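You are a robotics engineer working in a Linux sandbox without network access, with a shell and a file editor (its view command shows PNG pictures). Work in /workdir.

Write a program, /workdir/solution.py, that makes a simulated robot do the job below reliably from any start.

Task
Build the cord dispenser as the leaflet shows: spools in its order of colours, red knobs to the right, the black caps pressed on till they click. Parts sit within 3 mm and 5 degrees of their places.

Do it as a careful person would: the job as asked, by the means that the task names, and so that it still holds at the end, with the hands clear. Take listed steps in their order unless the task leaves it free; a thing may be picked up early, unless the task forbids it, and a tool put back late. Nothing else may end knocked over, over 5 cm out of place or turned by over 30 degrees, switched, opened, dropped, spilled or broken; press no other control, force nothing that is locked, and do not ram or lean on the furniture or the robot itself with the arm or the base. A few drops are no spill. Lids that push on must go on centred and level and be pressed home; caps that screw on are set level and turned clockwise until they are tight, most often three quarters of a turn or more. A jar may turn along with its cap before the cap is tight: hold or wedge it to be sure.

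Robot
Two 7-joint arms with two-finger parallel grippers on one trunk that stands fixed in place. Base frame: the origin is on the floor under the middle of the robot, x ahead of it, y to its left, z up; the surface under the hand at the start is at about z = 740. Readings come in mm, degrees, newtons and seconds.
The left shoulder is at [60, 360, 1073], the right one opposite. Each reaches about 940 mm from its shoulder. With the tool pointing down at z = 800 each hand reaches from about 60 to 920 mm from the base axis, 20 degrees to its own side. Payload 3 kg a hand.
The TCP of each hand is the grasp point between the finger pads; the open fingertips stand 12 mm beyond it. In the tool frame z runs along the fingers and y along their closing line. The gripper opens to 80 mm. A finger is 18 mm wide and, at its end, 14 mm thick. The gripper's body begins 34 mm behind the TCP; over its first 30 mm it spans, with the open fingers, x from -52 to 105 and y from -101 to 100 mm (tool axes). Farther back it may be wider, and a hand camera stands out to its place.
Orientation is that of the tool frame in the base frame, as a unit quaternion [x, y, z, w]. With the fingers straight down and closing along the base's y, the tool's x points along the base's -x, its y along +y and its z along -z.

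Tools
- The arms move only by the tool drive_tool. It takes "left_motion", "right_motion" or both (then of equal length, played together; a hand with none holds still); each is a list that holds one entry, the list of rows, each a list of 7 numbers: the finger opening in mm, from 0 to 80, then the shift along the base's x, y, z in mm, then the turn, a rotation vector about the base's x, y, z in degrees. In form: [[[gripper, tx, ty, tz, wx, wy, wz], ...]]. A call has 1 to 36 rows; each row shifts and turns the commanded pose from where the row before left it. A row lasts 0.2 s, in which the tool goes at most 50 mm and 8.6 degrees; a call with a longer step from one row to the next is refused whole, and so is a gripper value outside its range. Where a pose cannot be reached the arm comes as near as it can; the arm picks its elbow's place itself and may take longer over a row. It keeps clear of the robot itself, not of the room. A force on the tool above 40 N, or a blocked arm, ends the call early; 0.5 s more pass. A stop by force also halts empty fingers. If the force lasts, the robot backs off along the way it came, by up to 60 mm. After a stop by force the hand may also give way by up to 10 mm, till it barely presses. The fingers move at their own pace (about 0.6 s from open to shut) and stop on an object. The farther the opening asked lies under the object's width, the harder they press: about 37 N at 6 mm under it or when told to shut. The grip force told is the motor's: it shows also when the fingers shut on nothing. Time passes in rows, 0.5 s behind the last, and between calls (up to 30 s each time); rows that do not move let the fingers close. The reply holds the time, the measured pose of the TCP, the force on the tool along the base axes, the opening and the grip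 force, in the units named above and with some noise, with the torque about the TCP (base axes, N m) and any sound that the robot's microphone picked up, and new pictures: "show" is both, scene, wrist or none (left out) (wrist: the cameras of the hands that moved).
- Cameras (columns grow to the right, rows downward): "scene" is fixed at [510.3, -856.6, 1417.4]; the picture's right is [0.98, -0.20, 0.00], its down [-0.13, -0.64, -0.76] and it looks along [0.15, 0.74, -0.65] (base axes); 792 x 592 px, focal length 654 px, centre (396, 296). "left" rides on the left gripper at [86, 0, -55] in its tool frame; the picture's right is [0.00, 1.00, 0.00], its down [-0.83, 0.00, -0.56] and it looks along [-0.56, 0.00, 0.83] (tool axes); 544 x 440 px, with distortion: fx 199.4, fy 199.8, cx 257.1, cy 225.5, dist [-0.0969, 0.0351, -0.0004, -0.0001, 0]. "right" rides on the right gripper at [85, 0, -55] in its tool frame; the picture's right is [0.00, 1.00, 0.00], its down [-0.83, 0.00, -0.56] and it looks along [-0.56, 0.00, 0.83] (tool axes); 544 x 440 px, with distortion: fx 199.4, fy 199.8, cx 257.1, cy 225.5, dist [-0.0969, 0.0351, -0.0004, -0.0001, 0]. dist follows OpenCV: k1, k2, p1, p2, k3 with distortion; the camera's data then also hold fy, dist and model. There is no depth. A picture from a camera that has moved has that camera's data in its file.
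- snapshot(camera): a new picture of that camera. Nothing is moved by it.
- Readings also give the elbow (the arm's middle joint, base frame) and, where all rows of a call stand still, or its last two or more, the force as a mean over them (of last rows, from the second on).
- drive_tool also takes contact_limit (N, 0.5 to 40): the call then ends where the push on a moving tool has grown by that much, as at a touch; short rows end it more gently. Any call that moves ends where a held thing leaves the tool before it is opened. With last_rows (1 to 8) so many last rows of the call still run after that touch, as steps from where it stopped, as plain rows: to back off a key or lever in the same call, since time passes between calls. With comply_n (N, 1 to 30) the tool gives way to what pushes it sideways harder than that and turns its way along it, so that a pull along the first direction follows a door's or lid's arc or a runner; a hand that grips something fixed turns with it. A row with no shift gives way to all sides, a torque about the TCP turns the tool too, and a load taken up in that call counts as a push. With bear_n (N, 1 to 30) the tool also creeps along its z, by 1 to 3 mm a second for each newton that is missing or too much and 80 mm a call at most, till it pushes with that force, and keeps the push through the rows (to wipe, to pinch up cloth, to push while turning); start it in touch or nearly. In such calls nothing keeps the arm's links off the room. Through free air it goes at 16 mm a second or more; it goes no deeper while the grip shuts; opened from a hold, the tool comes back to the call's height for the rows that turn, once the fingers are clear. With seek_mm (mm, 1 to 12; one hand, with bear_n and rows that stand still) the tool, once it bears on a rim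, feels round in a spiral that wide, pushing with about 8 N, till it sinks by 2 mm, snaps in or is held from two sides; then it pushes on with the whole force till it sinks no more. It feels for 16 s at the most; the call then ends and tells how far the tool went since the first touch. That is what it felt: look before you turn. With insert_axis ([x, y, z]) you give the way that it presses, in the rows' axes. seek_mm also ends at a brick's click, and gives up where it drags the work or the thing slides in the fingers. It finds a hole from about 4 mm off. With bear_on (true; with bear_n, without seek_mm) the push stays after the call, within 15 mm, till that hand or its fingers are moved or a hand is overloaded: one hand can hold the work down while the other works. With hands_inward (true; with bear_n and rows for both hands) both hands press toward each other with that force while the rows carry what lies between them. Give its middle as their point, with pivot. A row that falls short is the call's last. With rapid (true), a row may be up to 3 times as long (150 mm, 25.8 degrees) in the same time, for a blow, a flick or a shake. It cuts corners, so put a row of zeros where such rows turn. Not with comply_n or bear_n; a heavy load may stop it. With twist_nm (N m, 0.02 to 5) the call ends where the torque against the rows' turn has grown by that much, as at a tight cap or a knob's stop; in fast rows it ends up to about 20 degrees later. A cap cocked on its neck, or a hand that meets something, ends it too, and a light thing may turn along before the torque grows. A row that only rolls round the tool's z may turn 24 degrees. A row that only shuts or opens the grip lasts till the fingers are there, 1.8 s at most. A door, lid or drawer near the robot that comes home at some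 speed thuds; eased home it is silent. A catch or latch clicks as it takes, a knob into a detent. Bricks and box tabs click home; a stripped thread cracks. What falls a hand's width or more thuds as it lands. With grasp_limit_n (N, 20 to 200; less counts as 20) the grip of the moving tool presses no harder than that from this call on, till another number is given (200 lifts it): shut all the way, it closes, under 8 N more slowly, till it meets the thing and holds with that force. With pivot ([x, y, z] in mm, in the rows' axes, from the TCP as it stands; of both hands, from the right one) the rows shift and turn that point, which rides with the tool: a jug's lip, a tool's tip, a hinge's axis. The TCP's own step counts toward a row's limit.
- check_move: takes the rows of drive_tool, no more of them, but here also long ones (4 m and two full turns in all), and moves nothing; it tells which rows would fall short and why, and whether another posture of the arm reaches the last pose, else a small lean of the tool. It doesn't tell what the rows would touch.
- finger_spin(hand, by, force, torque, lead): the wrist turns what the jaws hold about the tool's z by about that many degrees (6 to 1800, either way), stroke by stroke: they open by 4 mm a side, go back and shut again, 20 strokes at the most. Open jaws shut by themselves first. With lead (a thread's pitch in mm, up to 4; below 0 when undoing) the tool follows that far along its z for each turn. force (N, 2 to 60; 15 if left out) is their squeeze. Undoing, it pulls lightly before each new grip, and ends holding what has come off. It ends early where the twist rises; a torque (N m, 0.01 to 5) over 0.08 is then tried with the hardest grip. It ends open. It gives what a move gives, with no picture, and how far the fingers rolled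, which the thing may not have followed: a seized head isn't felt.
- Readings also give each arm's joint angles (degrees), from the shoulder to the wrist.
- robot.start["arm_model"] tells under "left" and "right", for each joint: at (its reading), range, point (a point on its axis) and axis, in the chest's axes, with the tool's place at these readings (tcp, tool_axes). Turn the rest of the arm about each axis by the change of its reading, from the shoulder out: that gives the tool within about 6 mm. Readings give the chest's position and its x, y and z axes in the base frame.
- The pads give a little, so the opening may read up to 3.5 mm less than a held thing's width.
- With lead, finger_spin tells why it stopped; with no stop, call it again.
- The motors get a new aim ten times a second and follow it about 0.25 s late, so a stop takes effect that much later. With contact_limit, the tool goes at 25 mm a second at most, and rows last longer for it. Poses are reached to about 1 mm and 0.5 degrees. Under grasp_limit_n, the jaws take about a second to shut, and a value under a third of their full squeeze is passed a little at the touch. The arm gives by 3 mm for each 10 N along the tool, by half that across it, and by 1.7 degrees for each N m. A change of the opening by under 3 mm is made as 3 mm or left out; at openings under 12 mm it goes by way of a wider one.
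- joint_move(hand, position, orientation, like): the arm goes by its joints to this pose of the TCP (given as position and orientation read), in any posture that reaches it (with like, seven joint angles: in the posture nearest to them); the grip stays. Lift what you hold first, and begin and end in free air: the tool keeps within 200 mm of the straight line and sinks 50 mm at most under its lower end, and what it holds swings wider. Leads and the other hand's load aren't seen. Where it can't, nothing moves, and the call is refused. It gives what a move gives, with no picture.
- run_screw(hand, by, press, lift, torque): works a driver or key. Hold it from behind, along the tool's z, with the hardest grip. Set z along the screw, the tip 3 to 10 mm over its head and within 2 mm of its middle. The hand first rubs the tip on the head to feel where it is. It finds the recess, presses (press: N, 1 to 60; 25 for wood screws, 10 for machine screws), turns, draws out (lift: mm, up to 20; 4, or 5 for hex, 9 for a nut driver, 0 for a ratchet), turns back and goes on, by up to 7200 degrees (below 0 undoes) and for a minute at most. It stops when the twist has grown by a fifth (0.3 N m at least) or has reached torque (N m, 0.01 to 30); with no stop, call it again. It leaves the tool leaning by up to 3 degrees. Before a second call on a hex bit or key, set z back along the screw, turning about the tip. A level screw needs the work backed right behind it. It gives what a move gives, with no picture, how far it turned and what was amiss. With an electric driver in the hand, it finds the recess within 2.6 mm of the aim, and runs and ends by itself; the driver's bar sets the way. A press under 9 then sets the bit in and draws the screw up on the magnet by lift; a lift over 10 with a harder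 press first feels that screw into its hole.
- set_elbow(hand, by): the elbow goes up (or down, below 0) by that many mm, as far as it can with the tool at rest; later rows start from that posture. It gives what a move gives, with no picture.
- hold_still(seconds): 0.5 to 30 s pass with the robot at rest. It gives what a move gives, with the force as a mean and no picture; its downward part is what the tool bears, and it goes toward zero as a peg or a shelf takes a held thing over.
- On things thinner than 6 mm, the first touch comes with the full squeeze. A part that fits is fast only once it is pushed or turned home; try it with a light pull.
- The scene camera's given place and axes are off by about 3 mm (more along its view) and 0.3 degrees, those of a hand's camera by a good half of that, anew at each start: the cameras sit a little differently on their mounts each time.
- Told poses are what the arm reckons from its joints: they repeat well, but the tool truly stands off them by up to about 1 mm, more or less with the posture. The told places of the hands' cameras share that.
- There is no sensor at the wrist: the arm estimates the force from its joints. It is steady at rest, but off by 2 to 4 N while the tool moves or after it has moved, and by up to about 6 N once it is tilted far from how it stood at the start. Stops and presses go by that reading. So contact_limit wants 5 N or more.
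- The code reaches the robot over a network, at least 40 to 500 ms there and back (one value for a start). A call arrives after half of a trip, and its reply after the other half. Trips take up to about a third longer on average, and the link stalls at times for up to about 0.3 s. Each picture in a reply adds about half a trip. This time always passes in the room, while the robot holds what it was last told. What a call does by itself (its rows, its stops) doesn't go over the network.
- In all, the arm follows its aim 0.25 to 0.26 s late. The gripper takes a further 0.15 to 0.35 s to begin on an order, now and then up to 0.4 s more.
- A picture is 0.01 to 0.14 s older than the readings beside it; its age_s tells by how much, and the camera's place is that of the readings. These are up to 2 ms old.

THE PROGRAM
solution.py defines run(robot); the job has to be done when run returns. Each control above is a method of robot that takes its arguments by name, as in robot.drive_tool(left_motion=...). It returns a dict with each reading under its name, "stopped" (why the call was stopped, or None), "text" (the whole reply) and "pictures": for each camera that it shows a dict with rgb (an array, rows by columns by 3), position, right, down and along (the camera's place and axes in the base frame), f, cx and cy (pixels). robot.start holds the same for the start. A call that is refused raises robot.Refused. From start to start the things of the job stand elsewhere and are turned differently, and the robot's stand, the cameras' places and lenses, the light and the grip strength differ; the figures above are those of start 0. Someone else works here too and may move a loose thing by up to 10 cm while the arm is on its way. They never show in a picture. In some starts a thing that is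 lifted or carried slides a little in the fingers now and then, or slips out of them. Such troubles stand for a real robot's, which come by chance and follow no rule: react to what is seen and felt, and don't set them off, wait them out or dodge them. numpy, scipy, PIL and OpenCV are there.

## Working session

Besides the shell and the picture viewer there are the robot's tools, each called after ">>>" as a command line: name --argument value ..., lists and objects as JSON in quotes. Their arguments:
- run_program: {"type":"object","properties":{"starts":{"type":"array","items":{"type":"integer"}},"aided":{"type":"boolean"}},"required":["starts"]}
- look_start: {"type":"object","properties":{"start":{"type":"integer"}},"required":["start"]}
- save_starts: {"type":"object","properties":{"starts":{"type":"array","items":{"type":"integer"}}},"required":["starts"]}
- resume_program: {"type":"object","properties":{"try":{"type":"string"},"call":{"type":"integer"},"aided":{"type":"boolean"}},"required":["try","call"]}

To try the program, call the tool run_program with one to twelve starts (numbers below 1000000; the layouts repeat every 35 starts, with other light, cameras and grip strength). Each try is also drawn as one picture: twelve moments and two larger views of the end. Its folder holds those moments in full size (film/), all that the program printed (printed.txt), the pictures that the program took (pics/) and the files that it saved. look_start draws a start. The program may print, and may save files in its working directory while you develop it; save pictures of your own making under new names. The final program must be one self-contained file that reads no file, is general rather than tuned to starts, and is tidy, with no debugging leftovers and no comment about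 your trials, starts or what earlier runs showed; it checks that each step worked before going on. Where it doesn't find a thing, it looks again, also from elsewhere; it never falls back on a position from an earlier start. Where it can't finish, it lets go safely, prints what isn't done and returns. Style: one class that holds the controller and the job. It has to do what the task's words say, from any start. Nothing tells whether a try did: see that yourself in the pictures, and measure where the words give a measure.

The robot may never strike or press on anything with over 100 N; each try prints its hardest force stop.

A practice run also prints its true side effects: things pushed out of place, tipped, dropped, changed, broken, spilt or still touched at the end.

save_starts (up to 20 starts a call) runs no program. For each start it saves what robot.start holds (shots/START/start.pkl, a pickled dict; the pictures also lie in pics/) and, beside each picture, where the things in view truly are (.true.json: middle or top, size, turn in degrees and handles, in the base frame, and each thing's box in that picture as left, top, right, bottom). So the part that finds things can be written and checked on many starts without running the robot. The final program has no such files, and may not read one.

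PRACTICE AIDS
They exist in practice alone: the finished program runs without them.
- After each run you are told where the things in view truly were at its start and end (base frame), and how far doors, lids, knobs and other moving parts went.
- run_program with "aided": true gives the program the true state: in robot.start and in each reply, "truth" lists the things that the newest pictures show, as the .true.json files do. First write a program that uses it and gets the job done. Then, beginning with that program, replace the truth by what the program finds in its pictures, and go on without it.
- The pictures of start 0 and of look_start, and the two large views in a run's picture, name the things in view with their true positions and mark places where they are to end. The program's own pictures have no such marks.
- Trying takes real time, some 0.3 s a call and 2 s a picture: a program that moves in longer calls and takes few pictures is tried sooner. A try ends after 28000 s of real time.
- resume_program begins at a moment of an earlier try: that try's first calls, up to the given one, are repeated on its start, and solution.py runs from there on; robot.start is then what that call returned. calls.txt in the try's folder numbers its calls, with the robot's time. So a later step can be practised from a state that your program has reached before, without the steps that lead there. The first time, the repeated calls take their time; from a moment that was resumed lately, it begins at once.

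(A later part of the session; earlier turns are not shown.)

```bash
cd /workdir; cat dev/core.py
```

```text
from types import SimpleNamespace

import cv2
import numpy as np
from scipy.spatial.transform import Rotation

HANDS = ("left", "right")
X, Y, Z = np.eye(3)
DOWN = np.diag([-1.0, 1.0, -1.0])

# The hand camera as it is meant to sit in the tool frame.
CAMERA_PLACE = np.array([85.0, 0.0, -55.0])
CAMERA_AXES = Rotation.from_euler("YZ", [-34.2, 90], degrees=True).as_matrix()
PALM_TINT = np.array([1.03, 1.0, 0.94])


# ---------------------------------------------------------------- geometry

def unit(v):
    return v / np.maximum(np.linalg.norm(v, axis=-1, keepdims=True), 1e-9)


def wrap(angle, period=360.0):
    return (angle + period / 2) % period - period / 2


def turned(rotvec):
    return Rotation.from_rotvec(np.radians(rotvec)).as_matrix()


def axes_of(heading, pitch=0.0, roll=0.0):
    """Axes whose x points along heading and rises by pitch, rolled about the level heading."""
    (ch, cp, cr), (sh, sp, sr) = np.cos(np.radians([heading, pitch, roll])), np.sin(np.radians([heading, pitch, roll]))
    return (np.array([[ch, -sh, 0], [sh, ch, 0], [0, 0, 1]]) @ np.array([[1, 0, 0], [0, cr, -sr], [0, sr, cr]])
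            @ np.array([[cp, 0, -sp], [0, 1, 0], [sp, 0, cp]]))


def pose_from(place, axes, near=0.0):
    """The pose (x, y, z, heading, pitch, roll) of a frame, its heading within half a turn of near."""
    level = np.hypot(axes[0, 1], axes[1, 1])
    if level > 1e-6:
        angles = np.arctan2([-axes[0, 1], axes[2, 0], axes[2, 1]], [axes[1, 1], axes[2, 2], level])
    else:
        angles = np.arctan2([axes[1, 0], 0, axes[2, 1]], [axes[0, 0], 1, 0])
    heading, pitch, roll = np.degrees(angles)
    return np.array([*place, near + wrap(heading - near), pitch, roll])


def pose_at(place, heading=0.0, pitch=0.0, roll=0.0):
    return np.array([*place, heading, pitch, roll], float)


def point_on(pose, local):
    return pose[:3] + np.asarray(local, float) @ axes_of(*pose[3:]).T


def point_in(pose, point):
    return (np.asarray(point, float) - pose[:3]) @ axes_of(*pose[3:])


def compose(pose, local):
    return pose_from(point_on(pose, local[:3]), axes_of(*pose[3:]) @ axes_of(*local[3:]), pose[3] + local[3])


def relative(pose, other):
    return pose_from(point_in(pose, other[:3]), axes_of(*pose[3:]).T @ axes_of(*other[3:]), other[3] - pose[3])


def inverse(pose):
    return relative(pose, np.zeros(6))


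def shifted(pose, shift):
    return pose + np.r_[shift, 0, 0, 0]


def distance(a, b):
    return np.linalg.norm(a[:3] - b[:3])


def angle_between(a, b):
    return np.degrees(np.arccos(np.clip((np.sum(axes_of(*a[3:]) * axes_of(*b[3:])) - 1) / 2, -1, 1)))


def boxes_at(pose, shape, margin=0.0):
    """A shape is a list of boxes (middle, half size); placed at a pose, each becomes a row of middle, axes and half size."""
    axes = axes_of(*pose[3:])
    return np.array([[pose[:3] + axes @ middle, *axes.T, np.add(half, margin)] for middle, half in shape])


def overlap(these, those):
    """Whether any of these placed boxes cuts into any of those."""
    a, b = np.broadcast_arrays(these[:, None], those[None])
    across = np.cross(a[..., 1:4, None, :], b[..., None, 1:4, :]).reshape(*a.shape[:2], 9, 3)
    ways = np.concatenate([a[..., 1:4, :], b[..., 1:4, :], across], -2).swapaxes(-1, -2)
    gap = np.abs((a - b)[..., :1, :] @ ways) - sum(box[..., 4:, :] @ np.abs(box[..., 1:4, :] @ ways) for box in (a, b))
    return (gap.max(-1) < 1e-6).any()


# ----------------------------------------------------------------- cameras
# A hand's frame has x the way its camera faces, y along the closing line and z from the fingers to the wrist.

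def white_balance(picture):
    """Gains that take out a hand camera's colour cast, judged by the grey palm at the foot of its picture."""
    rgb = np.asarray(picture["rgb"])
    rows, columns = rgb.shape[:2]
    palm = np.median(rgb[-rows // 11:-5, columns // 4:-columns // 4].reshape(-1, 3), 0) + 1
    return np.clip(PALM_TINT * palm[1] / palm, 0.75, 1.33)


def make_view(picture, tcp, opening, mount, gains=1.0):
    told = Rotation.from_matrix(np.array([picture["right"], picture["down"], picture["along"]], float).T).as_matrix()
    rgb = (np.asarray(picture["rgb"]) * gains / 255).astype(np.float32)
    view = SimpleNamespace(
        rgb=rgb, light=cv2.GaussianBlur(rgb ** 2.2, (0, 0), 0.6),
        tcp=np.array(tcp, float), tool=told @ CAMERA_AXES.T, opening=opening, blocks=[], tints={},
        focal=np.array([picture["f"], picture.get("fy", picture["f"])]),
        centre=np.array([picture["cx"], picture["cy"]]), lens=np.array(picture.get("dist", np.zeros(5)), float))
    view.hand = pose_from(view.tcp, view.tool @ DOWN)
    return mounted(view, mount)


def mounted(view, mount):
    view.eye = view.tcp + view.tool @ (CAMERA_PLACE + mount[:3])
    view.axes = view.tool @ CAMERA_AXES @ turned(mount[3:])
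    return view


def project(view, points):
    q = (points - view.eye) @ view.axes
    depth = np.maximum(q[..., 2], 1.0)
    x, y = q[..., 0] / depth, q[..., 1] / depth
    r = np.minimum(x * x + y * y, 9.0)
    k1, k2, p1, p2, k3 = view.lens
    gain = 1 + r * (k1 + r * (k2 + r * k3))
    return np.stack([x * gain + 2 * p1 * x * y + p2 * (r + 2 * x * x),
                     y * gain + p1 * (r + 2 * y * y) + 2 * p2 * x * y], -1) * view.focal + view.centre


def ray_through(view, uv):
    (fx, fy), (cx, cy) = view.focal, view.centre
    flat = cv2.undistortPointsIter(np.reshape(uv, (-1, 1, 2)).astype(float), np.array([[fx, 0, cx], [0, fy, cy], [0, 0, 1]]),
                                   view.lens, None, None, (cv2.TERM_CRITERIA_COUNT, 25, 0))[:, 0]
    return np.c_[flat, np.ones(len(flat))] @ view.axes.T


def ground(view, uv, level):
    """Where the rays through these pixels meet the given height."""
    rays = ray_through(view, uv)
    return view.eye + rays * ((level - view.eye[2]) / np.minimum(rays[:, 2:], -0.02))


def behind(eye, points, pose, half):
    """Whether a box stands between the eye and each point."""
    start = point_in(pose, eye)
    way = point_in(pose, points) - start
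    way = np.where(np.abs(way) < 1e-6, 1e-6, way)
    a, b = (-np.asarray(half) - start) / way, (np.asarray(half) - start) / way
    enter, leave = np.minimum(a, b).max(-1), np.maximum(a, b).min(-1)
    return (enter < leave) & (enter > 0) & (enter < 1)


def hand_screens(opening):
    """The boxes of the palm and the fingers that hide things from the hand's camera."""
    boxes = [((0, 0, 74), (28, 102, 41))]
    for side in (-1, 1):
        boxes += [((0, side * (opening / 2 + 8.6), -2), (11, 7.4, 11)), ((0, side * (opening / 2 + 16), 22), (13, 12, 14))]
    return boxes


def in_sight(view, points):
    uv = project(view, points)
    seen = ((uv > 4) & (uv < np.array(view.rgb.shape[1::-1]) - 5)).all(-1)
    eye, local = point_in(view.hand, view.eye), point_in(view.hand, points)
    for middle, half in hand_screens(view.opening):
        seen &= ~behind(eye, local, pose_at(middle, 0), half)
    for pose, half in view.blocks:
        seen &= ~behind(view.eye, points, pose, half)
    return seen


def sample(image, uv):
    flat = uv.reshape(len(uv), -1, 2).astype(np.float32)
    values = cv2.remap(image, flat[..., 0], flat[..., 1], cv2.INTER_LINEAR, borderMode=cv2.BORDER_REPLICATE)
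    return values.reshape(uv.shape[:-1] + image.shape[2:])


# ------------------------------------------------------------ edge fitting
# An outline is an array of rows: point, tangent, outward way, sign of the outward change (0: any), whether it shows.

def edge(a, b, out, count, sign=1, shows=True, inset=0.04):
    a, b = np.array(a, float), np.array(b, float)
    rows = np.empty((count, 11))
    rows[:, :3] = a + (b - a) * np.linspace(inset, 1 - inset, count)[:, None]
    rows[:, 3:] = [*(b - a) / np.linalg.norm(b - a), *out, sign, shows]
    return rows


def arc(centre, u, v, radius, angles, out=None, sign=1, shows=True):
    c, s = np.cos(angles)[:, None], np.sin(angles)[:, None]
    rows = np.empty((len(angles), 11))
    rows[:, :3], rows[:, 3:6] = centre + radius * (c * u + s * v), c * v - s * u
    rows[:, 6:9] = c * u + s * v if out is None else out
    rows[:, 9], rows[:, 10] = sign, shows
    return rows


def placed(pose, parts):
    rows, axes = np.vstack(parts), axes_of(*pose[3:])
    rows[:, :9] = (rows[:, :9].reshape(-1, 3) @ axes.T).reshape(-1, 9)
    rows[:, :3] += pose[:3]
    return rows


def find_edges(view, image, outline, width, floor):
    """For each point of an outline the nearest clear edge across it: its place, normal and contrast."""
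    points = outline[:, :3]
    uv = project(view, points)
    along = unit(project(view, points + 0.5 * outline[:, 3:6]) - uv)
    normal = np.stack([-along[:, 1], along[:, 0]], 1)
    normal *= np.where(((project(view, points + 0.5 * outline[:, 6:9]) - uv) * normal).sum(1) < 0, -1, 1)[:, None]
    steps = np.arange(-width - 2, width + 2.01, 0.5)
    grid = (uv[:, None, None] + steps[None, :, None, None] * normal[:, None, None]
            + np.array([-1.2, 0, 1.2])[None, None, :, None] * along[:, None, None])
    profile = sample(image, grid).mean(2).reshape(len(uv), len(steps), -1)
    change = profile[:, 2:] - profile[:, :-2]
    sign = outline[:, 9:10]
    slope = np.where(sign == 0, np.sqrt((change ** 2).mean(2)), change.mean(2) * sign)
    contrast = slope / (np.abs(profile[:, 1:-1]).mean(2) + floor)
    steps = steps[1:-1]
    peak = np.zeros(slope.shape, bool)
    peak[:, 1:-1] = (slope[:, 1:-1] >= slope[:, :-2]) & (slope[:, 1:-1] > slope[:, 2:])
    merit = np.where(peak & (np.abs(steps) <= width), contrast * np.exp(-0.8 * (steps / width) ** 2), 0)
    row, best = np.arange(len(uv)), np.clip(merit.argmax(1), 1, len(steps) - 2)
    a, b, c = (slope[row, best + k] for k in (-1, 0, 1))
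    offset = steps[best] + np.clip(0.25 * (a - c) / np.minimum(a - 2 * b + c, -1e-9), -0.5, 0.5)
    return uv + offset[:, None] * normal, normal, np.where(merit[row, best] > 0, contrast[row, best], 0)


def fit(views, model, guess, spread, channel=None, widths=(8, 6, 4, 3, 2)):
    """Adjusts the numbers in guess, each within about its spread, until model(numbers, view) lies on the edges seen.

    The edges are sought in the light, or in a channel that runs from about 0 to 1. Returns the numbers and, for the
    worst view, the share of the outline that found an edge.
    """
    guess, spread = np.array(guess, float), np.array(spread, float)
    numbers, free = guess.copy(), np.flatnonzero(spread > 0)
    images = [channel(view) if channel else view.light for view in views]
    floor, weak = (0.7, 0.05) if channel else (0.015, 0.04)

    def misses(values):
        return [((project(view, model(values, view)[keep, :3]) - uv) * normal).sum(1)
                for view, (keep, uv, normal, _) in zip(views, found)]

    for width in widths:
        found = []
        for view, image in zip(views, images):
            outline = model(numbers, view)
            keep = (outline[:, 10] > 1) | (outline[:, 10] > 0) & in_sight(view, outline[:, :3])
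            if keep.sum() < 6:
                return guess, 0.0
            found.append((keep, *find_edges(view, image, outline[keep], width, floor)))
        trust = np.concatenate([np.clip(f[3] / weak - 0.5, 0, 2) / 2 for f in found])
        miss = np.concatenate(misses(numbers))
        slopes = np.stack([(np.concatenate(misses(numbers + 0.02 * step)) - miss) / 0.02
                           for step in np.eye(len(numbers))[free]], 1)
        for _ in range(4):
            weight = trust / (1 + (miss / max(0.3, width / 5)) ** 2) / 0.3 ** 2
            step = np.linalg.solve(slopes.T @ (slopes * weight[:, None]) + np.diag(spread[free] ** -2.0),
                                   slopes.T @ (weight * miss) + (numbers - guess)[free] / spread[free] ** 2)
            numbers[free] -= step
            miss = miss - slopes @ step
    return numbers, min(np.mean((np.abs(m) < 1.0) & (f[3] > weak)) for m, f in zip(misses(numbers), found))


# ---------------------------------------------------------------- outlines

PLINTH_HALF = np.array([91.8, 63.75])
PLINTH_HEIGHT = 28.0
SLOT_X = 73.5
CHEEK_HALF = np.array([50.0, 4.5, 30.5])
ROW_Y = 28.0
ROD_TIP = 179.0


def pad_outline(view):
    parts = []
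    for side in (1, -1):
        inner, outer = side * (view.opening / 2 + 1), side * (view.opening / 2 + 9.4)
        parts += [edge((-8.75, inner, -9.57), (-8.75, outer, -9.57), -Z, 6, 1, 2, 0.2),
                  edge((-8.75, outer, -9.57), (-8.75, outer, 4.44), side * Y, 8, 1, 2, 0.15),
                  edge((-8.75, outer, 4.44), (10.93, outer, 4.44), side * Y, 8, 1, 2, 0.15),
                  edge((10.93, inner, 4.44), (10.93, outer, 4.44), X, 6, 1, 2, 0.2)]
    return placed(view.hand, parts)


def plinth_outline(pose, view, open_slots=()):
    """The plinth's frame lies in the middle of its top, x to the right and y to the back."""
    (a, b), low, eye = PLINTH_HALF, -25.8, point_in(pose, view.eye)
    parts = []
    for s in (1, -1):
        parts += [edge((-a, s * b, 0), (a, s * b, 0), s * Y, 30, 1, eye[1] * s < b - 3),
                  edge((-a, s * b, low), (a, s * b, low), s * Y - Z, 30, 1, eye[1] * s > b + 15),
                  edge((s * a, -b, 0), (s * a, b, 0), s * X, 24, 1, eye[0] * s < a - 3),
                  edge((s * a, -b, low), (s * a, b, low), s * X - Z, 24, 1, eye[0] * s > a + 15)]
        for t in (1, -1):
            parts.append(edge((s * a, t * b, low + 2), (s * a, t * b, -2), s * X + t * Y, 5, 1,
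                              (eye[0] * s > a) != (eye[1] * t > b)))
    for s in open_slots:
        inner, outer, half = s * 68.23, s * 80.5, 51.55
        parts += [edge((outer, -half, 0), (outer, half, 0), s * X, 16),
                  edge((inner, -half, 0), (inner, half, 0), -s * X, 16, 1, eye[0] * s > 38),
                  *(edge((inner, t * half, 0), (outer, t * half, 0), t * Y, 3) for t in (1, -1))]
    return placed(pose, parts)


def cheek_outline(pose, view, depth=44.0):
    """A cheek's frame lies in its middle, x along it and y through it; depth is how much of its height is in the open."""
    (a, b, top), eye = CHEEK_HALF, point_in(pose, view.eye)
    face, end = np.copysign(b, eye[1]), np.copysign(a, eye[0])
    parts = []
    for s in (1, -1):
        parts += [edge((-a, s * b, top), (a, s * b, top), s * Y, 20, 0),
                  edge((s * a, -b, top), (s * a, b, top), s * X, 5, 0, inset=0.2),
                  edge((-end, s * b, top), (-end, s * b, top - depth), -end * X, 10, 0, eye[1] * s > 30),
                  edge((end, s * b, top), (end, s * b, top - depth), s * Y, 10, 0, abs(eye[0]) > a + 15 or eye[1] * s > 30),
                  arc((s * ROW_Y, face, 0.5), X, Z, 4.0, np.arange(12) * np.pi / 6, None, 0, abs(eye[1]) > 0.45 * eye[2])]
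    return placed(pose, parts)


def cylinder_outline(pose, view, half, radius, flange=0.0, sign=-1, count=10):
    """The outline of a cylinder along the x of pose; between flanges that stand so far above it only its near side shows."""
    eye = point_in(pose, view.eye)
    u = unit(eye * [0, 1, 1] + 1e-6 * Z)
    v = np.cross(X, u)
    rim = np.arccos(min(radius / (np.hypot(*eye[1:]) + 1e-6), 0.9))
    parts = []
    for s in (-1, 1):
        side, facing = np.cos(rim) * u + s * np.sin(rim) * v, eye[0] * s > half
        angles = np.linspace(-0.8, 0.8, 13) * rim + np.pi * (facing and not flange)
        parts += [edge(radius * side - half * X, radius * side + half * X, side, count, sign, inset=1.5 / count),
                  arc(s * half * X, u, v, radius + flange * facing, angles, s * X, sign)]
    return placed(pose, parts)


def spool_outline(pose, view):
    return cylinder_outline(pose, view, 15.85, 13.9, 0.4)


def button_outline(pose, view, sign=1):
    """The outline of a cap or of a rod's knob."""
    return cylinder_outline(pose, view, 8.4, 9.9, 0, sign)


def shaft_outline(pose, view):
    """A rod's frame lies in the middle of its knob, x toward its tip."""
    shaft = cylinder_outline(compose(pose, pose_at((100, 0, 0), 0)), view, 82, 3.3, 0, -1, 14)
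    tip = cylinder_outline(compose(pose, pose_at((ROD_TIP - 3.7, 0, 0), 0)), view, 3, 3.1)
    return np.vstack([shaft[:14], shaft[27:41], tip[-13:]])
```

```bash
cd /workdir; cat dev/see.py
```

```text
from contextlib import suppress
from itertools import permutations, product
from core import *

# ------------------------------------------------------------ finding things

TABLE = 740.0
BOARD_TOP = TABLE + 8
PLINTH_TOP = TABLE + PLINTH_HEIGHT
SPOOL_BOARD_HALF = np.array([82.0, 122.0])
ROD_BOARD_HALF = np.array([105.0, 122.0])
LEAFLET_X = 980.0
WORKPLACE = np.array([[440.0, -760.0], [1000.0, 400.0]])


def darkness(view):
    return -np.log(view.light.mean(2) + 0.01)


def warmth(view):
    return 3 * np.log((view.light[..., 0] + 0.01) / (view.light[..., 2] + 0.01))


def slope_map(views, channel, top, foot, grain):
    """The workplace from above: how the channel changes along x and along y, no edge counting for more than a clear one.

    A thing that stands out in the channel shows its far edges at the height of its top and its near ones at its foot.
    """
    xs, ys = (np.arange(low, high, grain) for low, high in WORKPLACE.T)
    total, count = np.zeros((len(xs), len(ys), 2), np.float32), np.zeros((len(xs), len(ys), 1), np.float32)
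    for view in views:
        image = channel(view).astype(np.float32)
        for level, side in ((top, 1), (foot, -1)):
            points = np.stack([*np.meshgrid(xs, ys, indexing="ij"), np.full((len(xs), len(ys)), level)], -1)
            slopes = np.stack(np.gradient(cv2.GaussianBlur(sample(image, project(view, points)), (0, 0), 1.0)), -1)
            back = unit(view.eye - points)
            weight = cv2.erode(in_sight(view, points).astype(np.uint8), np.ones((5, 5), np.uint8))[..., None] * back[..., 2:] ** 4
            fits = side * (slopes * back[..., :2]).sum(-1, keepdims=True) > 0
            total += weight * fits * slopes / (np.linalg.norm(slopes, axis=-1, keepdims=True) + 0.08)
            count += weight / 2
    return total / (count + 0.02)


def find_rectangles(views, half, channel, levels, headings, count=1, grain=2.0):
    """The level rectangles of this size that stand out most in the channel, as poses of their tops; levels are those of top and foot."""
    slopes = slope_map(views, channel, *levels, grain)
    reach = int(np.hypot(*half) / grain) + 3
    grid = np.stack(np.meshgrid(*[np.arange(-reach, reach + 1) * grain] * 2, indexing="ij"), -1)
    scores = []
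    for heading in headings:
        inside = np.clip((half - np.abs(grid @ axes_of(heading)[:2, :2])).min(-1) / (2 * grain) + 0.5, 0, 1)
        scores.append(sum(cv2.filter2D(slopes[..., k], -1, np.gradient(inside, axis=k).astype(np.float32),
                                       borderType=cv2.BORDER_CONSTANT) for k in (0, 1)))
    scores, found = np.array(scores) * grain / (4 * half.sum()), []
    for _ in range(count):
        turn, i, j = np.unravel_index(scores.argmax(), scores.shape)
        found.append((pose_at((*WORKPLACE[0] + grain * np.array([i, j]), levels[0]), headings[turn]), scores.max()))
        scores[:, max(i - 8, 0):i + 9, max(j - 8, 0):j + 9] = -1
    return found


def find_table_edge(views, grain=2.0):
    """The table's near edge, as a pose on it whose x points into the table, and how clearly it shows."""
    slopes = slope_map(views, lambda view: warmth(view) - darkness(view) / 2, TABLE, TABLE, grain)[..., 0]
    ys, xs = np.arange(-500.0, 250.0, 5), np.arange(WORKPLACE[0, 0], 700, grain)
    lines = [(x, heading) for x in xs for heading in np.arange(-8, 8.1, 0.5)]
    cells = np.array([np.c_[ys, x - ys * np.tan(np.radians(heading))] for x, heading in lines])
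    scores = sample(slopes, (cells - WORKPLACE[0, ::-1]) / grain).mean(1)
    x, heading = lines[scores.argmax()]
    return pose_at((x, 0, TABLE), heading), scores.max()


# ---------------------------------------------------------- coloured things

# Hue, how far it may be off, and the least saturation.
TINTS = {"red": (0, 13, 0.48), "orange": (24, 8, 0.66), "yellow": (49, 9, 0.56),
         "green": (118, 30, 0.38), "blue": (224, 18, 0.45), "purple": (275, 20, 0.36)}


def ramp(values, width):
    return np.clip(values / width + 0.5, 0, 1)


def tinted(view, colour):
    """For each pixel how surely it has this colour, from 0 to 1."""
    if colour not in view.tints:
        hue, saturation, value = cv2.split(cv2.cvtColor(cv2.GaussianBlur(view.rgb, (0, 0), 0.7), cv2.COLOR_RGB2HSV))
        if colour == "black":
            value = value / cv2.blur(cv2.dilate(cv2.medianBlur(value, 5), np.ones((31, 31), np.uint8)), (41, 41))
            view.tints[colour] = ramp(0.36 + 0.26 * ramp(0.33 - saturation, 0.15) - value, 0.3)
        else:
            middle, play, least = TINTS[colour]
            view.tints[colour] = (ramp(play - np.abs(wrap(hue - middle)), play) * ramp(saturation - least, 0.3)
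                                  * ramp(value - 0.06, 0.04))
    return view.tints[colour]


def patches(view, colour):
    mask = cv2.morphologyEx((tinted(view, colour) > 0.45).astype(np.uint8), cv2.MORPH_OPEN, np.ones((2, 2), np.uint8))
    hulls = [cv2.convexHull(rim)[:, 0].astype(np.float32) for rim in cv2.findContours(mask, cv2.RETR_EXTERNAL, cv2.CHAIN_APPROX_NONE)[0]]
    return [(np.array(cv2.minAreaRect(hull)[0]) - 0.5, hull) for hull in hulls if cv2.contourArea(hull) > 3]


def find_blobs(view, colour, level):
    """The place and the width of each patch of this colour, taken to lie at the given height."""
    blobs = []
    for middle, hull in patches(view, colour):
        place = ground(view, middle, level)[0]
        area = cv2.contourArea(ground(view, hull, level)[:, :2].astype(np.float32))
        if in_sight(view, place):
            blobs.append((place, np.sqrt(area * unit(view.eye - place)[2])))
    return blobs


def rod_tint(view):
    """High on a red knob and on a steel shaft, which is cooler than the wood and the table round it."""
    return tinted(view, "red") - np.minimum(warmth(view), 2.5) / 3


def shaft_heading(views, knob):
    """The way in which a shaft leads off from this place, and how clearly it does."""
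    headings, scores = np.arange(-180.0, 180.0, 1.0), 0
    along = np.stack([np.cos(np.radians(headings)), np.sin(np.radians(headings)), np.full(len(headings), -0.015)], 1)[:, None]
    line = knob + along * np.arange(16.0, 172.0, 4)[:, None]
    for view in views:
        image, aside = cv2.GaussianBlur(rod_tint(view), (0, 0), 1.0), 8 * unit(np.cross(along, view.eye - line))
        middle, one, other = (sample(image, project(view, line + k * aside)) for k in (0, 1, -1))
        stands_out = np.clip((middle - np.maximum(one, other)) / 0.1, 0, 1)
        scores = scores + (stands_out * in_sight(view, line)).mean(1) / len(views)
    return headings[scores.argmax()], scores.max()


def hollowness(view, cap, end):
    """How much darker than its rim the middle of this end of a cap is: near 0 at the closed end."""
    turn = np.arange(24) * np.pi / 12
    discs = np.array([[(8.5 * end, r * np.cos(a), r * np.sin(a)) for a in turn] for r in (1.5, 3.0, 4.5, 6.0)])
    value = sample(view.rgb.max(2), project(view, point_on(cap, discs)))
    return 1 - np.percentile(value[:3], 15) / np.percentile(value[2:], 70)


def read_leaflet(view):
    """The colours of the back row and of the front row, from left to right, in the leaflet's picture from above; and its y."""
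    spots = {}
    for colour in TINTS:
        rays = np.array([ray_through(view, middle)[0] for middle, _ in patches(view, colour)]).reshape(-1, 3)
        upright = view.eye + rays * (LEAFLET_X - view.eye[0]) / np.maximum(rays[:, :1], 0.05)
        spots[colour] = (upright[:, 1:] * [-1, 1])[upright[:, 2] > TABLE - 20]
    if not all(map(len, spots.values())):
        return None
    grid = np.array([(column, row, 1) for row in (1, 0) for column in range(3)], float)
    orders, best = np.array(list(permutations(range(6)))), (0.12, None)
    for seed in spots["purple"]:
        near = [group[np.argsort(np.linalg.norm(group - seed, axis=1))[:count]]
                for group, count in zip(spots.values(), (3, 2, 2, 1, 1, 1))]
        for six in product(*near):
            points = np.array(six)[orders]
            frames = np.linalg.pinv(grid) @ points
            across, up = frames[:, 0], frames[:, 1]
            square = (across[:, 0] > 4 * np.abs(across[:, 1])) & (up[:, 1] > 2 * np.abs(up[:, 0]))
            miss = np.where(square, np.abs(grid @ frames - points).max((1, 2)) / (np.abs(across[:, 0]) + 1e-6), 9)
            if miss.min() < best[0]:
                best = miss.min(), (np.array(list(spots))[orders[miss.argmin()]].reshape(2, 3).tolist(), -np.mean(six, 0)[0])
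    return best[1]


# ------------------------------------------------------------ measuring parts
# Each measure takes the views, the part and a guess of its pose, and gives its pose and how well that fits.

def best_of(fits):
    return max(fits, key=lambda result: result[1])


def blob_near(view, part, place):
    """The place of the patch of the part's colour and size that lies nearest to this place, at its height."""
    places = [spot for spot, width in find_blobs(view, part.colour, place[2]) if 0.6 < width / part.kind.blob < 1.35]
    return min(places, key=lambda spot: distance(spot, place), default=None)


def blob_centre(views, part, place):
    """Where the views' rays to the part's patch meet."""
    spots = [blob_near(view, part, place) for view in views]
    if any(spot is None or distance(spot, place) > 35 for spot in spots):
        return None
    across = [np.eye(3) - np.outer(way, way) for way in (unit(spot - view.eye) for spot, view in zip(spots, views))]
    return np.linalg.solve(sum(across) + 0.002 * np.eye(3), sum(a @ spot for a, spot in zip(across, spots)) + 0.002 * place)


def measure_cylinder(views, part, guess, outline):
    centre = blob_centre(views, part, guess[:3])
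    if centre is None:
        return guess, 0.0
    turns = [guess[3:5], (0, 90), *((heading, pitch) for heading in (0, 45, 90, 135) for pitch in (0, 35, -35))]
    return best_of(fit(views, outline, pose_at(centre, *turn), [6, 6, 6, 25, 8, 0], lambda view: tinted(view, part.colour))
                   for turn in turns)


def at_rest(pose):
    """A cylinder that is found nearly lying or nearly standing is just that."""
    way = axes_of(*pose[3:])[:, 0]
    heading, pitch = np.degrees([np.arctan2(way[1], way[0]), np.arcsin(np.clip(way[2], -1, 1))])
    return pose_at(pose[:3], heading, 0 if abs(pitch) < 7 else np.copysign(90, pitch) if abs(pitch) > 80 else pitch)


def measure_spool(views, part, guess):
    pose, score = measure_cylinder(views, part, guess, spool_outline)
    return at_rest(pose), score


def measure_cap(views, part, guess):
    rough = measure_cylinder(views, part, guess, lambda pose, view: cylinder_outline(pose, view, 7.4, 9.6))
    fine = fit(views, button_outline, at_rest(rough[0]), [2, 2, 2, 6, 3, 0], widths=(4, 3, 2))
    pose, score = fine if fine[1] > 0.6 else rough
    return at_rest(pose), score * (rough[1] > 0)


def measure_knob(views, guess):
    rough = fit(views, lambda pose, view: cylinder_outline(pose, view, 7.2, 9.2), guess, [5, 5, 5, 0, 0, 0],
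                lambda view: tinted(view, "red"))
    fine = fit(views, button_outline, rough[0], [2, 2, 2, 0, 0, 0], widths=(4, 3, 2))
    return fine if fine[1] > 0.7 else rough


def on_line(rod, knob):
    """Whether a rod with its knob here has its tip in its holes."""
    if rod.goal is None:
        return False
    x, y, z = point_in(rod.goal, knob)
    return -166 < x < 8 and abs(y) < 4 - x / 25 and -4 + x / 16 < z < 4


def measure_rod(views, part, guess):
    centre = blob_centre(views, part, guess[:3])
    if centre is None:
        return guess, 0.0
    if on_line(part, centre):
        return measure_knob(views, pose_at(centre, part.goal[3]))
    heading, clearness = shaft_heading(views, centre)
    knob, score = measure_knob(views, pose_at(centre, heading))
    pose, _ = best_of(fit(views, shaft_outline, knob + [0, 0, 0, 0, pitch, 0], [0, 0, 0, 3, 3, 0], rod_tint) for pitch in (0, -4, 4))
    pose[4] *= abs(pose[4]) > 1.6
    return pose, score * (clearness > 0.35)


def measure_cheek(views, part, guess):
    return best_of(fit(views, cheek_outline, compose(guess, pose_at((0, aside, 0), turn)), [5, 5, 1.5, 3, 0, 0])
                   for aside in (0, -5, 5) for turn in (0, -3, 3))


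def measure_slide(view, part, held):
    """How a held part seems to have slid from where it was gripped: along x and z of the hand and about the closing line."""
    def seen(outline):
        return lambda slide, view: outline(compose(view.hand, compose(slide, held)), view)

    def search(outline, channel, tilts):
        return best_of(fit([view], seen(outline), pose_at((0, 0, sunk), 0, tilt), [4, 0.7, 4, 0.5, 6, 0], channel)
                       for sunk in (0, -4) for tilt in tilts)

    if part.kind is SPOOL:
        return search(spool_outline, lambda view: tinted(view, part.colour), (0, -8, 8))
    if part.kind is CAP:
        return search(lambda pose, view: button_outline(pose, view, 0), None, (0,))
    if part.kind is ROD:
        return search(lambda pose, view: np.vstack([cylinder_outline(pose, view, 8.0, 9.7), shaft_outline(pose, view)]),
                      rod_tint, (0, -3, 3, -6, 6))
    return search(cheek_outline, None, (0, -4, 4))


# --------------------------------------------------------------------- parts

def grasp(place, heading, pitch, width, penalty=0.0):
    """A hand's pose in a part's frame, the part's width between the pads, and how many degrees of lean it is worth to avoid."""
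    return SimpleNamespace(pose=pose_at(place, heading, pitch), width=width, penalty=penalty)


def slanted(rise, heading, pitch, width, penalty):
    return grasp(axes_of(heading, pitch) @ (rise * Z), heading, pitch, width, penalty)


ROLLS = [axes_of(0, 0, roll) for roll in (*range(-8, 9, 2), *range(10, 351, 5))]

# turns leave a part looking the same; rests are the height, pitch and roll at which it stays put on the table.
SPOOL = SimpleNamespace(
    shape=[((0, 0, 0), (22, 14.5, 14.5))], blob=29, measure=measure_spool, rests=[(14.5, 0, 0)],
    turns=np.array([flip @ roll for flip in (axes_of(0), axes_of(180)) for roll in ROLLS]),
    grasps=[slanted(6, 0, 0, 28, 0), slanted(4, 90, 0, 44, 12), *(slanted(7, 0, pitch, 28, 5) for pitch in (-45, -20, 20, 45))])
CAP = SimpleNamespace(
    shape=[((0, 0, 0), (9, 10, 10))], blob=19, measure=measure_cap, rests=[(10, 0, 0)], turns=np.array(ROLLS),
    grasps=[grasp((-1, 0, 8.3), 0, 0, 20), grasp((-1, 0, 8.3), 180, 0, 20, 15),
            *(slanted(10, heading, pitch, 20, 10) for heading in (0, 180) for pitch in (-45, 45))])
ROD = SimpleNamespace(
    shape=[((0, 0, 0), (9, 10, 10)), ((94, 0, 0), (85, 3.5, 3.5))], blob=19, measure=measure_rod, rests=[(10, -2.1, 0)],
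    turns=np.array(ROLLS),
    grasps=[grasp((-7, 0, 3), 180, -50, 20), grasp((-7, 0, 3.5), 180, -42, 20, 25), grasp((0, 0, 5), 180, -10, 20, 40)])
CHEEK = SimpleNamespace(
    shape=[((0, 0, 0), CHEEK_HALF)], blob=None, measure=measure_cheek, rests=[],
    turns=np.array([axes_of(heading, pitch) for heading in (0, 180) for pitch in (0, 180)]),
    grasps=[grasp((0, 0, 11), 0, 8, 9), grasp((0, 0, 15), 0, 20, 9, 5), grasp((0, 0, 29), 0, 0, 9, 40)])
```

```bash
cd /workdir; sed -n 1,420p dev/job.py
```

```text
from see import *

# --------------------------------------------------------------------- hands

SHOULDERS = {"left": np.array([60.0, 360.0, 1073.0]), "right": np.array([60.0, -360.0, 1073.0])}
PARKING = {"left": pose_at((520, 430, 1000)), "right": pose_at((520, -500, 1000))}
SIDES = {"left": -1, "right": 1}
REACH = 704.0
FINGER_ROOM = 10.0


def other(hand):
    return HANDS[hand == "left"]


def stretch(hand, pose):
    """How far the arm has to stretch for this pose, to be compared with REACH."""
    up = axes_of(*pose[3:])[:, 2]
    wrist = pose[:3] + 207 * up - SHOULDERS[hand]
    return np.hypot(np.linalg.norm(np.cross(wrist, up)) - 88, wrist @ up)


def bearing(hand, place):
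    way = place[:2] - SHOULDERS[hand][:2]
    return np.degrees(np.arctan2(way[1], way[0]))


def wrist_turn(hand, pose):
    """How far from the middle of its range the wrist stands in this pose."""
    return wrap(pose[3] - bearing(hand, pose) - 45 * SIDES[hand])


def hand_shape(opening):
    """Palm, camera, back, wrist and fingers."""
    shape = [((0, 0, 74), (28, 103, 42)), ((-68, 0, 80), (43, 18, 35)), ((40, 0, 80), (14, 20, 34)), ((0, 0, 185), (52, 52, 70))]
    for side in (-1, 1):
        shape += [((0, side * (opening / 2 + 7), -2), (9.3, 7.5, 10.3)), ((0, side * (opening / 2 + 15), 21), (9.3, 12, 13))]
    return shape


def heights(boxes):
    """The lowest and the highest point of these placed boxes."""
    half = (np.abs(boxes[:, 1:4, 2]) * boxes[:, 4]).sum(1)
    return (boxes[:, 0, 2] - half).min(), (boxes[:, 0, 2] + half).max()


def way_out(pose):
    """The way nearest to straight up along which open fingers can leave what they stand round."""
    closing = axes_of(*pose[3:])[:, 1]
    return unit(Z - closing * closing[2])


# ----------------------------------------------------------------------- job

SPOOL_PITCH = 45.7
AXIS_HEIGHT = 13.9
KNOB_X = SLOT_X + CHEEK_HALF[1] + 1.8 + 9
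CAP_DEPTH = 10.0
PLINTH_SHAPE = [((0, 0, -PLINTH_HEIGHT / 2), (*PLINTH_HALF, PLINTH_HEIGHT / 2))]
AROUND = [(0, 0), (0, 1), (0, -1), (1, 0), (-1, 0), (1, 1), (-1, -1), (-1, 1), (1, -1), (0, 2), (0, -2)]


class Setback(Exception):
    """Something did not go as it should; the step can be tried again."""


def new_part(name, kind, colour=None):
    """seat is where it belongs and local where it is, both in the plinth's frame; local is None while it is elsewhere."""
    return SimpleNamespace(name=name, kind=kind, colour=colour, pose=None, lost=True, seat=None, goal=None, local=None,
                           bad_grasps=[])


class Assembler:
    """Builds the cord dispenser."""

    def __init__(self, robot):
        self.robot, self.reading = robot, robot.start
        self.aim = {hand: np.zeros(6) for hand in HANDS}
        self.opening = {hand: 80.0 for hand in HANDS}
        self.gains, self.mount, self.calibrated = {}, {}, set()
        self.table = self.spool_board = self.rod_board = self.plinth = self.leaflet = self.load = None
        self.plinth_seen_by, self.cradles = None, []
        self.cheeks = [new_part(f"the {side} cheek", CHEEK) for side in ("right", "left")]
        self.spools = {colour: new_part(f"the {colour} spool", SPOOL, colour) for colour in TINTS}
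        self.rods = [new_part(f"the {rank} rod", ROD, "red") for rank in ("first", "second")]
        self.caps = [new_part(f"the {rank} cap", CAP, "black") for rank in ("first", "second")]
        self.parts = [*self.cheeks, *self.spools.values(), *self.rods, *self.caps]
        for cheek, side in zip(self.cheeks, (1, -1)):
            cheek.seat = pose_at((side * SLOT_X, 0, 13.7), 90)
        for hand in HANDS:
            self.aim[hand] = self.measured(hand)
            self.find_mount(hand)

    # ------------------------------------------------------------- the steps

    def build(self):
        steps = [("find the parts", self.find_parts), ("read the leaflet", self.read_order),
                 ("set the right cheek", self.set_cheek, self.cheeks[0]), ("bring the plinth within reach", self.bring_plinth),
                 ("set the left cheek", self.set_cheek, self.cheeks[1]),
                 *[("lay the back row of spools", self.lay_row, 1), ("lay the front row of spools", self.lay_row, -1)],
                 *((f"thread {rod.name}", self.set_rod, rod) for rod in self.rods),
                 *((f"press on {cap.name}", self.set_cap, cap, rod) for cap, rod in zip(self.caps, self.rods)),
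                 *((f"centre {rod.name}", self.centre_rod, rod) for rod in self.rods)]
        for number, (name, step, *arguments) in enumerate(steps):
            try:
                self.persist(step, *arguments)
            except Setback as trouble:
                print(f"Could not {name}: {trouble}. Not done: " + "; ".join(step[0] for step in steps[number:]) + ".")
                break
        else:
            print("The cord dispenser is built.")
        self.recover()
        for hand in HANDS:
            self.park(hand)

    def persist(self, step, *arguments, tries=5):
        for remaining in reversed(range(tries)):
            try:
                return step(*arguments)
            except Setback:
                if not remaining:
                    raise
                self.recover()

    def recover(self):
        """Sets down what is still held, and lifts the hands clear."""
        with suppress(Setback):
            if self.load:
                self.set_down(self.load.origin)
        for hand in HANDS:
            with suppress(Setback):
                if self.load and self.load.hand == hand:
                    self.drive_on(hand, -80 * Z, feel=8)
                    self.lose()
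                if self.opening[hand] == 0 and self.reading[hand + "_grip_width"] > 4:
                    self.grip(hand, self.reading[hand + "_grip_width"] + FINGER_ROOM)
                self.drive_on(hand, max(880 - self.aim[hand][2], 0) * Z, speed=12)

    def find_parts(self):
        for attempt in range(3):
            views = self.survey(attempt)
            for part in self.parts:
                if part.lost:
                    self.place_roughly(part, views)
            if not any(part.lost for part in self.parts):
                break
        self.cradles = [relative(self.spool_board, spool.pose) for spool in self.spools.values() if not spool.lost]

    def read_order(self):
        for ahead, aside in ((720, -90), (680, 0), (740, -170), (640, -90), (700, 90)):
            self.travel("right", self.within_reach("right", pose_at((ahead, self.plinth[1] + aside, 915), 0, 28)))
            found = read_leaflet(self.look("right"))
            if found:
                break
        else:
            raise Setback("the leaflet's picture from above is not to be seen")
        rows, panel = found
        self.leaflet = compose(self.table, pose_at((365, panel + 115, 0), 0, -30))
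        for colours, row in zip(rows, (1, -1)):
            for colour, column in zip(colours, (-1, 0, 1)):
                self.spools[colour].seat = pose_at((column * SPOOL_PITCH, row * ROW_Y, 14.5))
        self.move_plinth(self.plinth)

    def set_cheek(self, cheek):
        self.see_plinth("right")
        if cheek.local is not None and self.cheek_stands(cheek, self.see_plinth("right", again=True)):
            return
        hand = self.fetch(cheek, ("right", "left"), [cheek.seat])
        self.arrive(hand, lambda: shifted(self.holding_at(cheek.goal), 42 * Z))
        self.ease_in(hand, self.holding_at(cheek.goal))
        self.let_go(cheek.goal, cheek.seat)
        if not self.cheek_stands(cheek, self.see_plinth("right", again=True)):
            raise Setback("the cheek does not stand in its slot")

    def ease_in(self, hand, seated):
        """Lowers a cheek into its slot; where it catches on the rim, it is pressed lightly and led round in small circles."""
        self.settle(hand, shifted(seated, 19 * Z), speed=8)
        self.move(hand, shifted(seated, 9 * Z), speed=2, rest=1)
        for radius in (1.0, 1.3, 1.6, 2.0, 2.5, 3.0):
            if self.measured(hand)[2] < seated[2] + 11:
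                break
            centre = self.aim[hand]
            self.move(hand, *(centre + radius * np.array([np.cos(a), np.sin(a), 0, 0.4 * np.sin(2 * a), 0, 0])
                              for a in np.arange(8) * np.pi / 4), centre, rest=1)
        else:
            raise Setback("the cheek does not go into the slot")
        home = self.measured(hand)
        home[2] = seated[2] - 3.5
        self.move(hand, home, speed=3, rest=2)

    def bring_plinth(self):
        """Slides the plinth, by its right cheek, to where the left hand reaches all its places."""
        cheek = self.cheeks[0]
        for _ in range(3):
            site = self.plinth_site()
            if self.strain(self.plinth) < self.strain(site) + 5 and abs(self.plinth[3] - site[3]) < 5:
                return
            self.see_plinth("right")
            plan = self.plan(cheek, cheek.pose, [], ("right",))
            if not plan:
                return
            self.arrive("right", lambda: shifted(compose(cheek.pose, relative(plan.start, plan.pose)), 55 * Z))
            if distance(cheek.pose, plan.start) > 2:
                continue
            self.close_on(cheek, plan)
            grip = relative(self.plinth, shifted(self.aim["right"], -4 * Z))
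            count = int(distance(site, self.plinth) / 15 + abs(site[3] - self.plinth[3]) / 5) + 1
            try:
                self.move("right", *(compose(self.plinth + (site - self.plinth) * k / count, grip) for k in range(count + 1)),
                          speed=8, spin=2, rest=2)
            finally:
                self.move_plinth(pose_at((*compose(self.measured("right"), inverse(grip))[:2], PLINTH_TOP), site[3]))
                self.plinth_seen_by = None
            self.open_and_leave("right", plan.grasp.width)
            self.set_cheek(cheek)

    def lay_row(self, row):
        """Lays the spools of a row, the nearest first; each look at the plinth checks those that lie there."""
        for _ in range(6):
            waiting = [spool for spool in self.spools.values() if spool.seat[1] * row > 0 and not self.seated(spool)]
            if not waiting:
                return
            self.persist(self.set_spool, min(waiting, key=lambda spool: np.inf if spool.lost else stretch("left", pose_at(spool.pose[:3]))), tries=3)
        raise Setback("the spools do not stay in their places")

    def set_spool(self, spool):
        self.bring_plinth()
        self.see_plinth("left")
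        if self.seated(spool):
            return
        hand = self.fetch(spool, ("left", "right"), [spool.seat])
        seat = self.gap_for(spool)
        self.arrive(hand, lambda: shifted(self.holding_at(compose(self.plinth, seat)), 48 * Z))
        laid = self.holding_at(compose(self.plinth, seat))
        for along in (0, 1.5, -1.5):
            target = shifted(laid, along * axes_of(*self.plinth[3:])[:, 0])
            self.settle(hand, shifted(target, 34 * Z), speed=8)
            self.move(hand, target, feel=8, rest=2)
            if self.measured(hand)[2] < target[2] + 4:
                break
        else:
            self.see_plinth(hand, again=True)
            raise Setback("the spool does not go down into its place")
        self.let_go(compose(self.plinth, seat), seat)
        self.see_plinth(hand, again=True)

    def gap_for(self, spool):
        """The spool's seat, shifted a little where a neighbour lies too near it."""
        low, high = -SLOT_X + CHEEK_HALF[1] + 22, SLOT_X - CHEEK_HALF[1] - 22
        for mate in self.spools.values():
            if mate is not spool and mate.local is not None and abs(mate.local[1] - spool.seat[1]) < 10:
                if mate.local[0] < spool.seat[0]:
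                    low = max(low, mate.local[0] + 44)
                else:
                    high = min(high, mate.local[0] - 44)
        x = np.clip(spool.seat[0], low + 1.3, high - 1.3) if high - low > 2.6 else (low + high) / 2
        return shifted(spool.seat, np.clip(x - spool.seat[0], -1.5, 1.5) * X)

    def set_rod(self, rod):
        self.bring_plinth()
        self.see_plinth("right", again=True)
        if rod.seat is None:
            self.choose_row(rod)
        if not rod.lost and self.threaded(rod):
            return self.centre_rod(rod, 3.0)
        for row in (1, -1):
            if not any(mate.local is not None and mate.seat[1] * row > 0 for mate in self.rods):
                self.lay_row(row)
        self.see_plinth("right")
        self.locate(rod)
        if not self.threaded(rod):
            outside = shifted(rod.seat, (ROD_TIP + 28) * X)
            self.fetch(rod, ("right",), [rod.seat, outside], located=True)
            self.hold_plinth()
            self.travel("right", self.holding_at(compose(self.plinth, outside)))
            self.note_slide(self.look("right"))
            self.settle("right", self.holding_at(compose(self.plinth, outside)))
            self.thread(rod, outside[0])
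        self.centre_rod(rod, 3.0)

    def choose_row(self, rod):
        """Gives the rod a free row into which the hand can lead it without meeting the other rod."""
        taken = [mate.seat[1] for mate in self.rods if mate.seat is not None]
        seats = [pose_at((KNOB_X, y, AXIS_HEIGHT), 180) for y in (ROW_Y, -ROW_Y) if y not in taken]
        lying = [mate.pose for mate in self.rods if mate is not rod and not mate.lost and mate.local is None]
        rod.seat = max(seats, key=lambda seat: min(
            (abs(point_in(pose, point_on(self.plinth, seat[:3] + ROD_TIP * X))[1]) for pose in lying), default=0))
        self.move_plinth(self.plinth)

    def hold_plinth(self):
        """Presses on the left cheek with the shut left fingers, so that a push from the right does not shift the plinth."""
        top = pose_at((-SLOT_X, 0, 13.7 + CHEEK_HALF[2] + 12), 0, 10)
        self.opening["left"] = 0
        self.arrive("left", lambda: shifted(compose(self.plinth, top), 25 * Z))
        self.move("left", shifted(compose(self.plinth, top), -5.5 * Z), speed=3, rest=2)

    def thread(self, rod, start):
        """Leads the held rod to its seat; where its tip meets something, it feels round for the hole."""
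        def rod_at(x, aside=(0, 0)):
            return self.holding_at(compose(self.plinth, shifted(rod.seat, [x - KNOB_X, *aside])), self.aim["right"])

        def knob_x():
            return point_in(self.plinth, compose(self.measured("right"), self.load.held)[:3])[0]

        aside, face = np.zeros(2), SLOT_X + CHEEK_HALF[1]
        try:
            for step in AROUND:
                x = min(knob_x() + 5 * any(step), start)
                inside = face - (x - ROD_TIP) > 10
                trial = aside + (2.0 if inside else 2.5) * np.array(step)
                if any(step):
                    self.move("right", rod_at(x, aside), rod_at(x, trial), speed=3, rest=1)
                if not inside and self.move("right", rod_at(face + ROD_TIP - 14, trial), feel=8):
                    aside, inside = trial, True
                if inside and (self.move("right", rod_at(KNOB_X, trial), feel=9, rest=2) or knob_x() < KNOB_X + 2.5):
                    return self.let_go(rod.goal, rod.seat)
            raise Setback("the rod does not go through")
        except Setback:
            if self.load:
                self.move("right", rod_at(knob_x(), aside), rod_at(KNOB_X + ROD_TIP + 15, aside), speed=4)
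            raise

    def centre_rod(self, rod, leeway=1.0):
        """Slides a threaded rod along until its knob stands where it should."""
        for _ in range(4):
            self.see_plinth("right", again=True)
            self.locate(rod)
            if not self.threaded(rod):
                raise Setback("the rod is not in its holes")
            rod.local = relative(self.plinth, rod.pose)
            if abs(rod.local[0] - KNOB_X) < leeway:
                return
            plan = self.plan(rod, rod.pose, [rod.goal], ("right",))
            if not plan:
                raise Setback("the knob cannot be gripped")
            far = rod.local[0] - KNOB_X > 8
            if far:
                self.hold_plinth()
            self.close_on(rod, plan, together=far)
            if far:
                self.take(rod, plan)
                self.thread(rod, point_in(self.plinth, plan.start[:3])[0])
            else:
                self.settle("right", shifted(self.measured("right"), (KNOB_X - rod.local[0]) * axes_of(*self.plinth[3:])[:, 0]), speed=1)
                self.open_and_leave("right", plan.grasp.width)
            leeway += 0.25
        raise Setback("the rod does not stay in its place")

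    def set_cap(self, cap, rod):
        cap.seat = pose_at((KNOB_X - ROD_TIP + CAP_DEPTH - 9, *rod.seat[1:3]))
        self.see_plinth("left", again=True)
        if cap.local is None:
            self.fetch(cap, ("left",), [shifted(cap.seat, -2 * X), shifted(cap.seat, -20 * X)])
            self.arrive("left", lambda: shifted(self.holding_at(compose(self.plinth, shifted(cap.seat, -55 * X))), 22 * Z))
            self.put_finger("right", rod.seat[1], KNOB_X + 8.5)
            self.slip_on(cap)
        else:
            self.put_finger("right", rod.seat[1], KNOB_X + 8.5)
        self.put_finger("left", rod.seat[1], cap.seat[0] - 12.5)
        self.press_home(cap)

    def put_finger(self, hand, y, x):
        """Brings the shut fingers from outside to this place on a rod's line, leaning so that only their tips meet it."""
        side = SIDES[hand]
        pose = compose(self.plinth, pose_at((x + 12.2 * side, y, AXIS_HEIGHT + 7), 0, -17 * side))
        self.opening[hand] = 0
        self.travel(hand, shifted(pose, 10 * side * axes_of(*self.plinth[3:])[:, 0]), together=True)
        self.move(hand, pose, speed=2, rest=1)

    def span(self, left):
        """How far along the plinth this point of the left hand is from the tips of the right fingers."""
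        points = point_on(self.measured("right"), (-9, 0, -12)), point_on(self.measured("left"), left)
        return np.subtract(*point_in(self.plinth, points))[0]

    def slip_on(self, cap):
        """Slides the held cap over the rod's tip while the right fingers back the knob."""
        for step in AROUND:
            before, on = (self.holding_at(compose(self.plinth, shifted(cap.seat, [x, *2.2 * np.array(step)])), self.aim["left"])
                          for x in (-17, -1))
            self.settle("left", before, speed=8)
            self.move("left", on, feel=9, rest=2)
            if self.span(self.load.held[:3]) < ROD_TIP + 18 - CAP_DEPTH + 5:
                return self.let_go(cap.goal, cap.seat)
            self.drive_on("left", before[:3] - on[:3], speed=4)
        raise Setback("the cap does not go over the rod's tip")

    def press_home(self, cap):
        """Presses cap and knob toward each other, a little harder each time, until the cap clicks."""
        axis, start = axes_of(*self.plinth[3:])[:, 0], {hand: self.measured(hand) for hand in HANDS}
        clicked, missing = False, False
        for _ in range(18):
            rows = {}
            for hand in HANDS:
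                drift = (start[hand] - self.measured(hand))[:3]
                shift = 0.8 * (drift - axis * (drift @ axis)) - 2.5 * SIDES[hand] * axis
                rows[hand] = self.rows(hand, [shifted(self.aim[hand], shift)], 99, 99, 2)
            stopped = self.drive(rows)
            clicked = any(sound in self.reading["text"] for sound in ("snap", "click"))
            missing = self.span((9, 0, -12)) < ROD_TIP + 9 + 3
            if clicked or missing or stopped:
                break
        self.drive({hand: self.rows(hand, [self.aim[hand] + (shifted(start[hand], 8 * SIDES[hand] * axis) - self.aim[hand]) * k / 8
                                           for k in range(1, 9)], 99, 99, 1) for hand in HANDS})
        self.plinth_seen_by = None
        for hand in HANDS:
            self.drive_on(hand, 70 * Z, speed=20)
        if missing and not clicked:
            cap.local, cap.lost = None, True
        if not clicked:
            raise Setback("the cap has not clicked")

    # ------------------------------------------------------ where things are

    def survey(self, attempt=0):
        """Looks over the whole table, each attempt from other places, and finds its edge, the boards and the plinth."""
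        ahead, aside, heading = ((700, 0, 0), (660, 60, 15), (730, -60, -15))[attempt % 3]
        views = []
        for hand, y in (("right", -430), ("left", 130), ("right", -140)):
            self.travel(hand, self.within_reach(hand, pose_at((ahead, y + aside, 970), heading, -12)), wide=True)
            views.append(self.look(hand))
```

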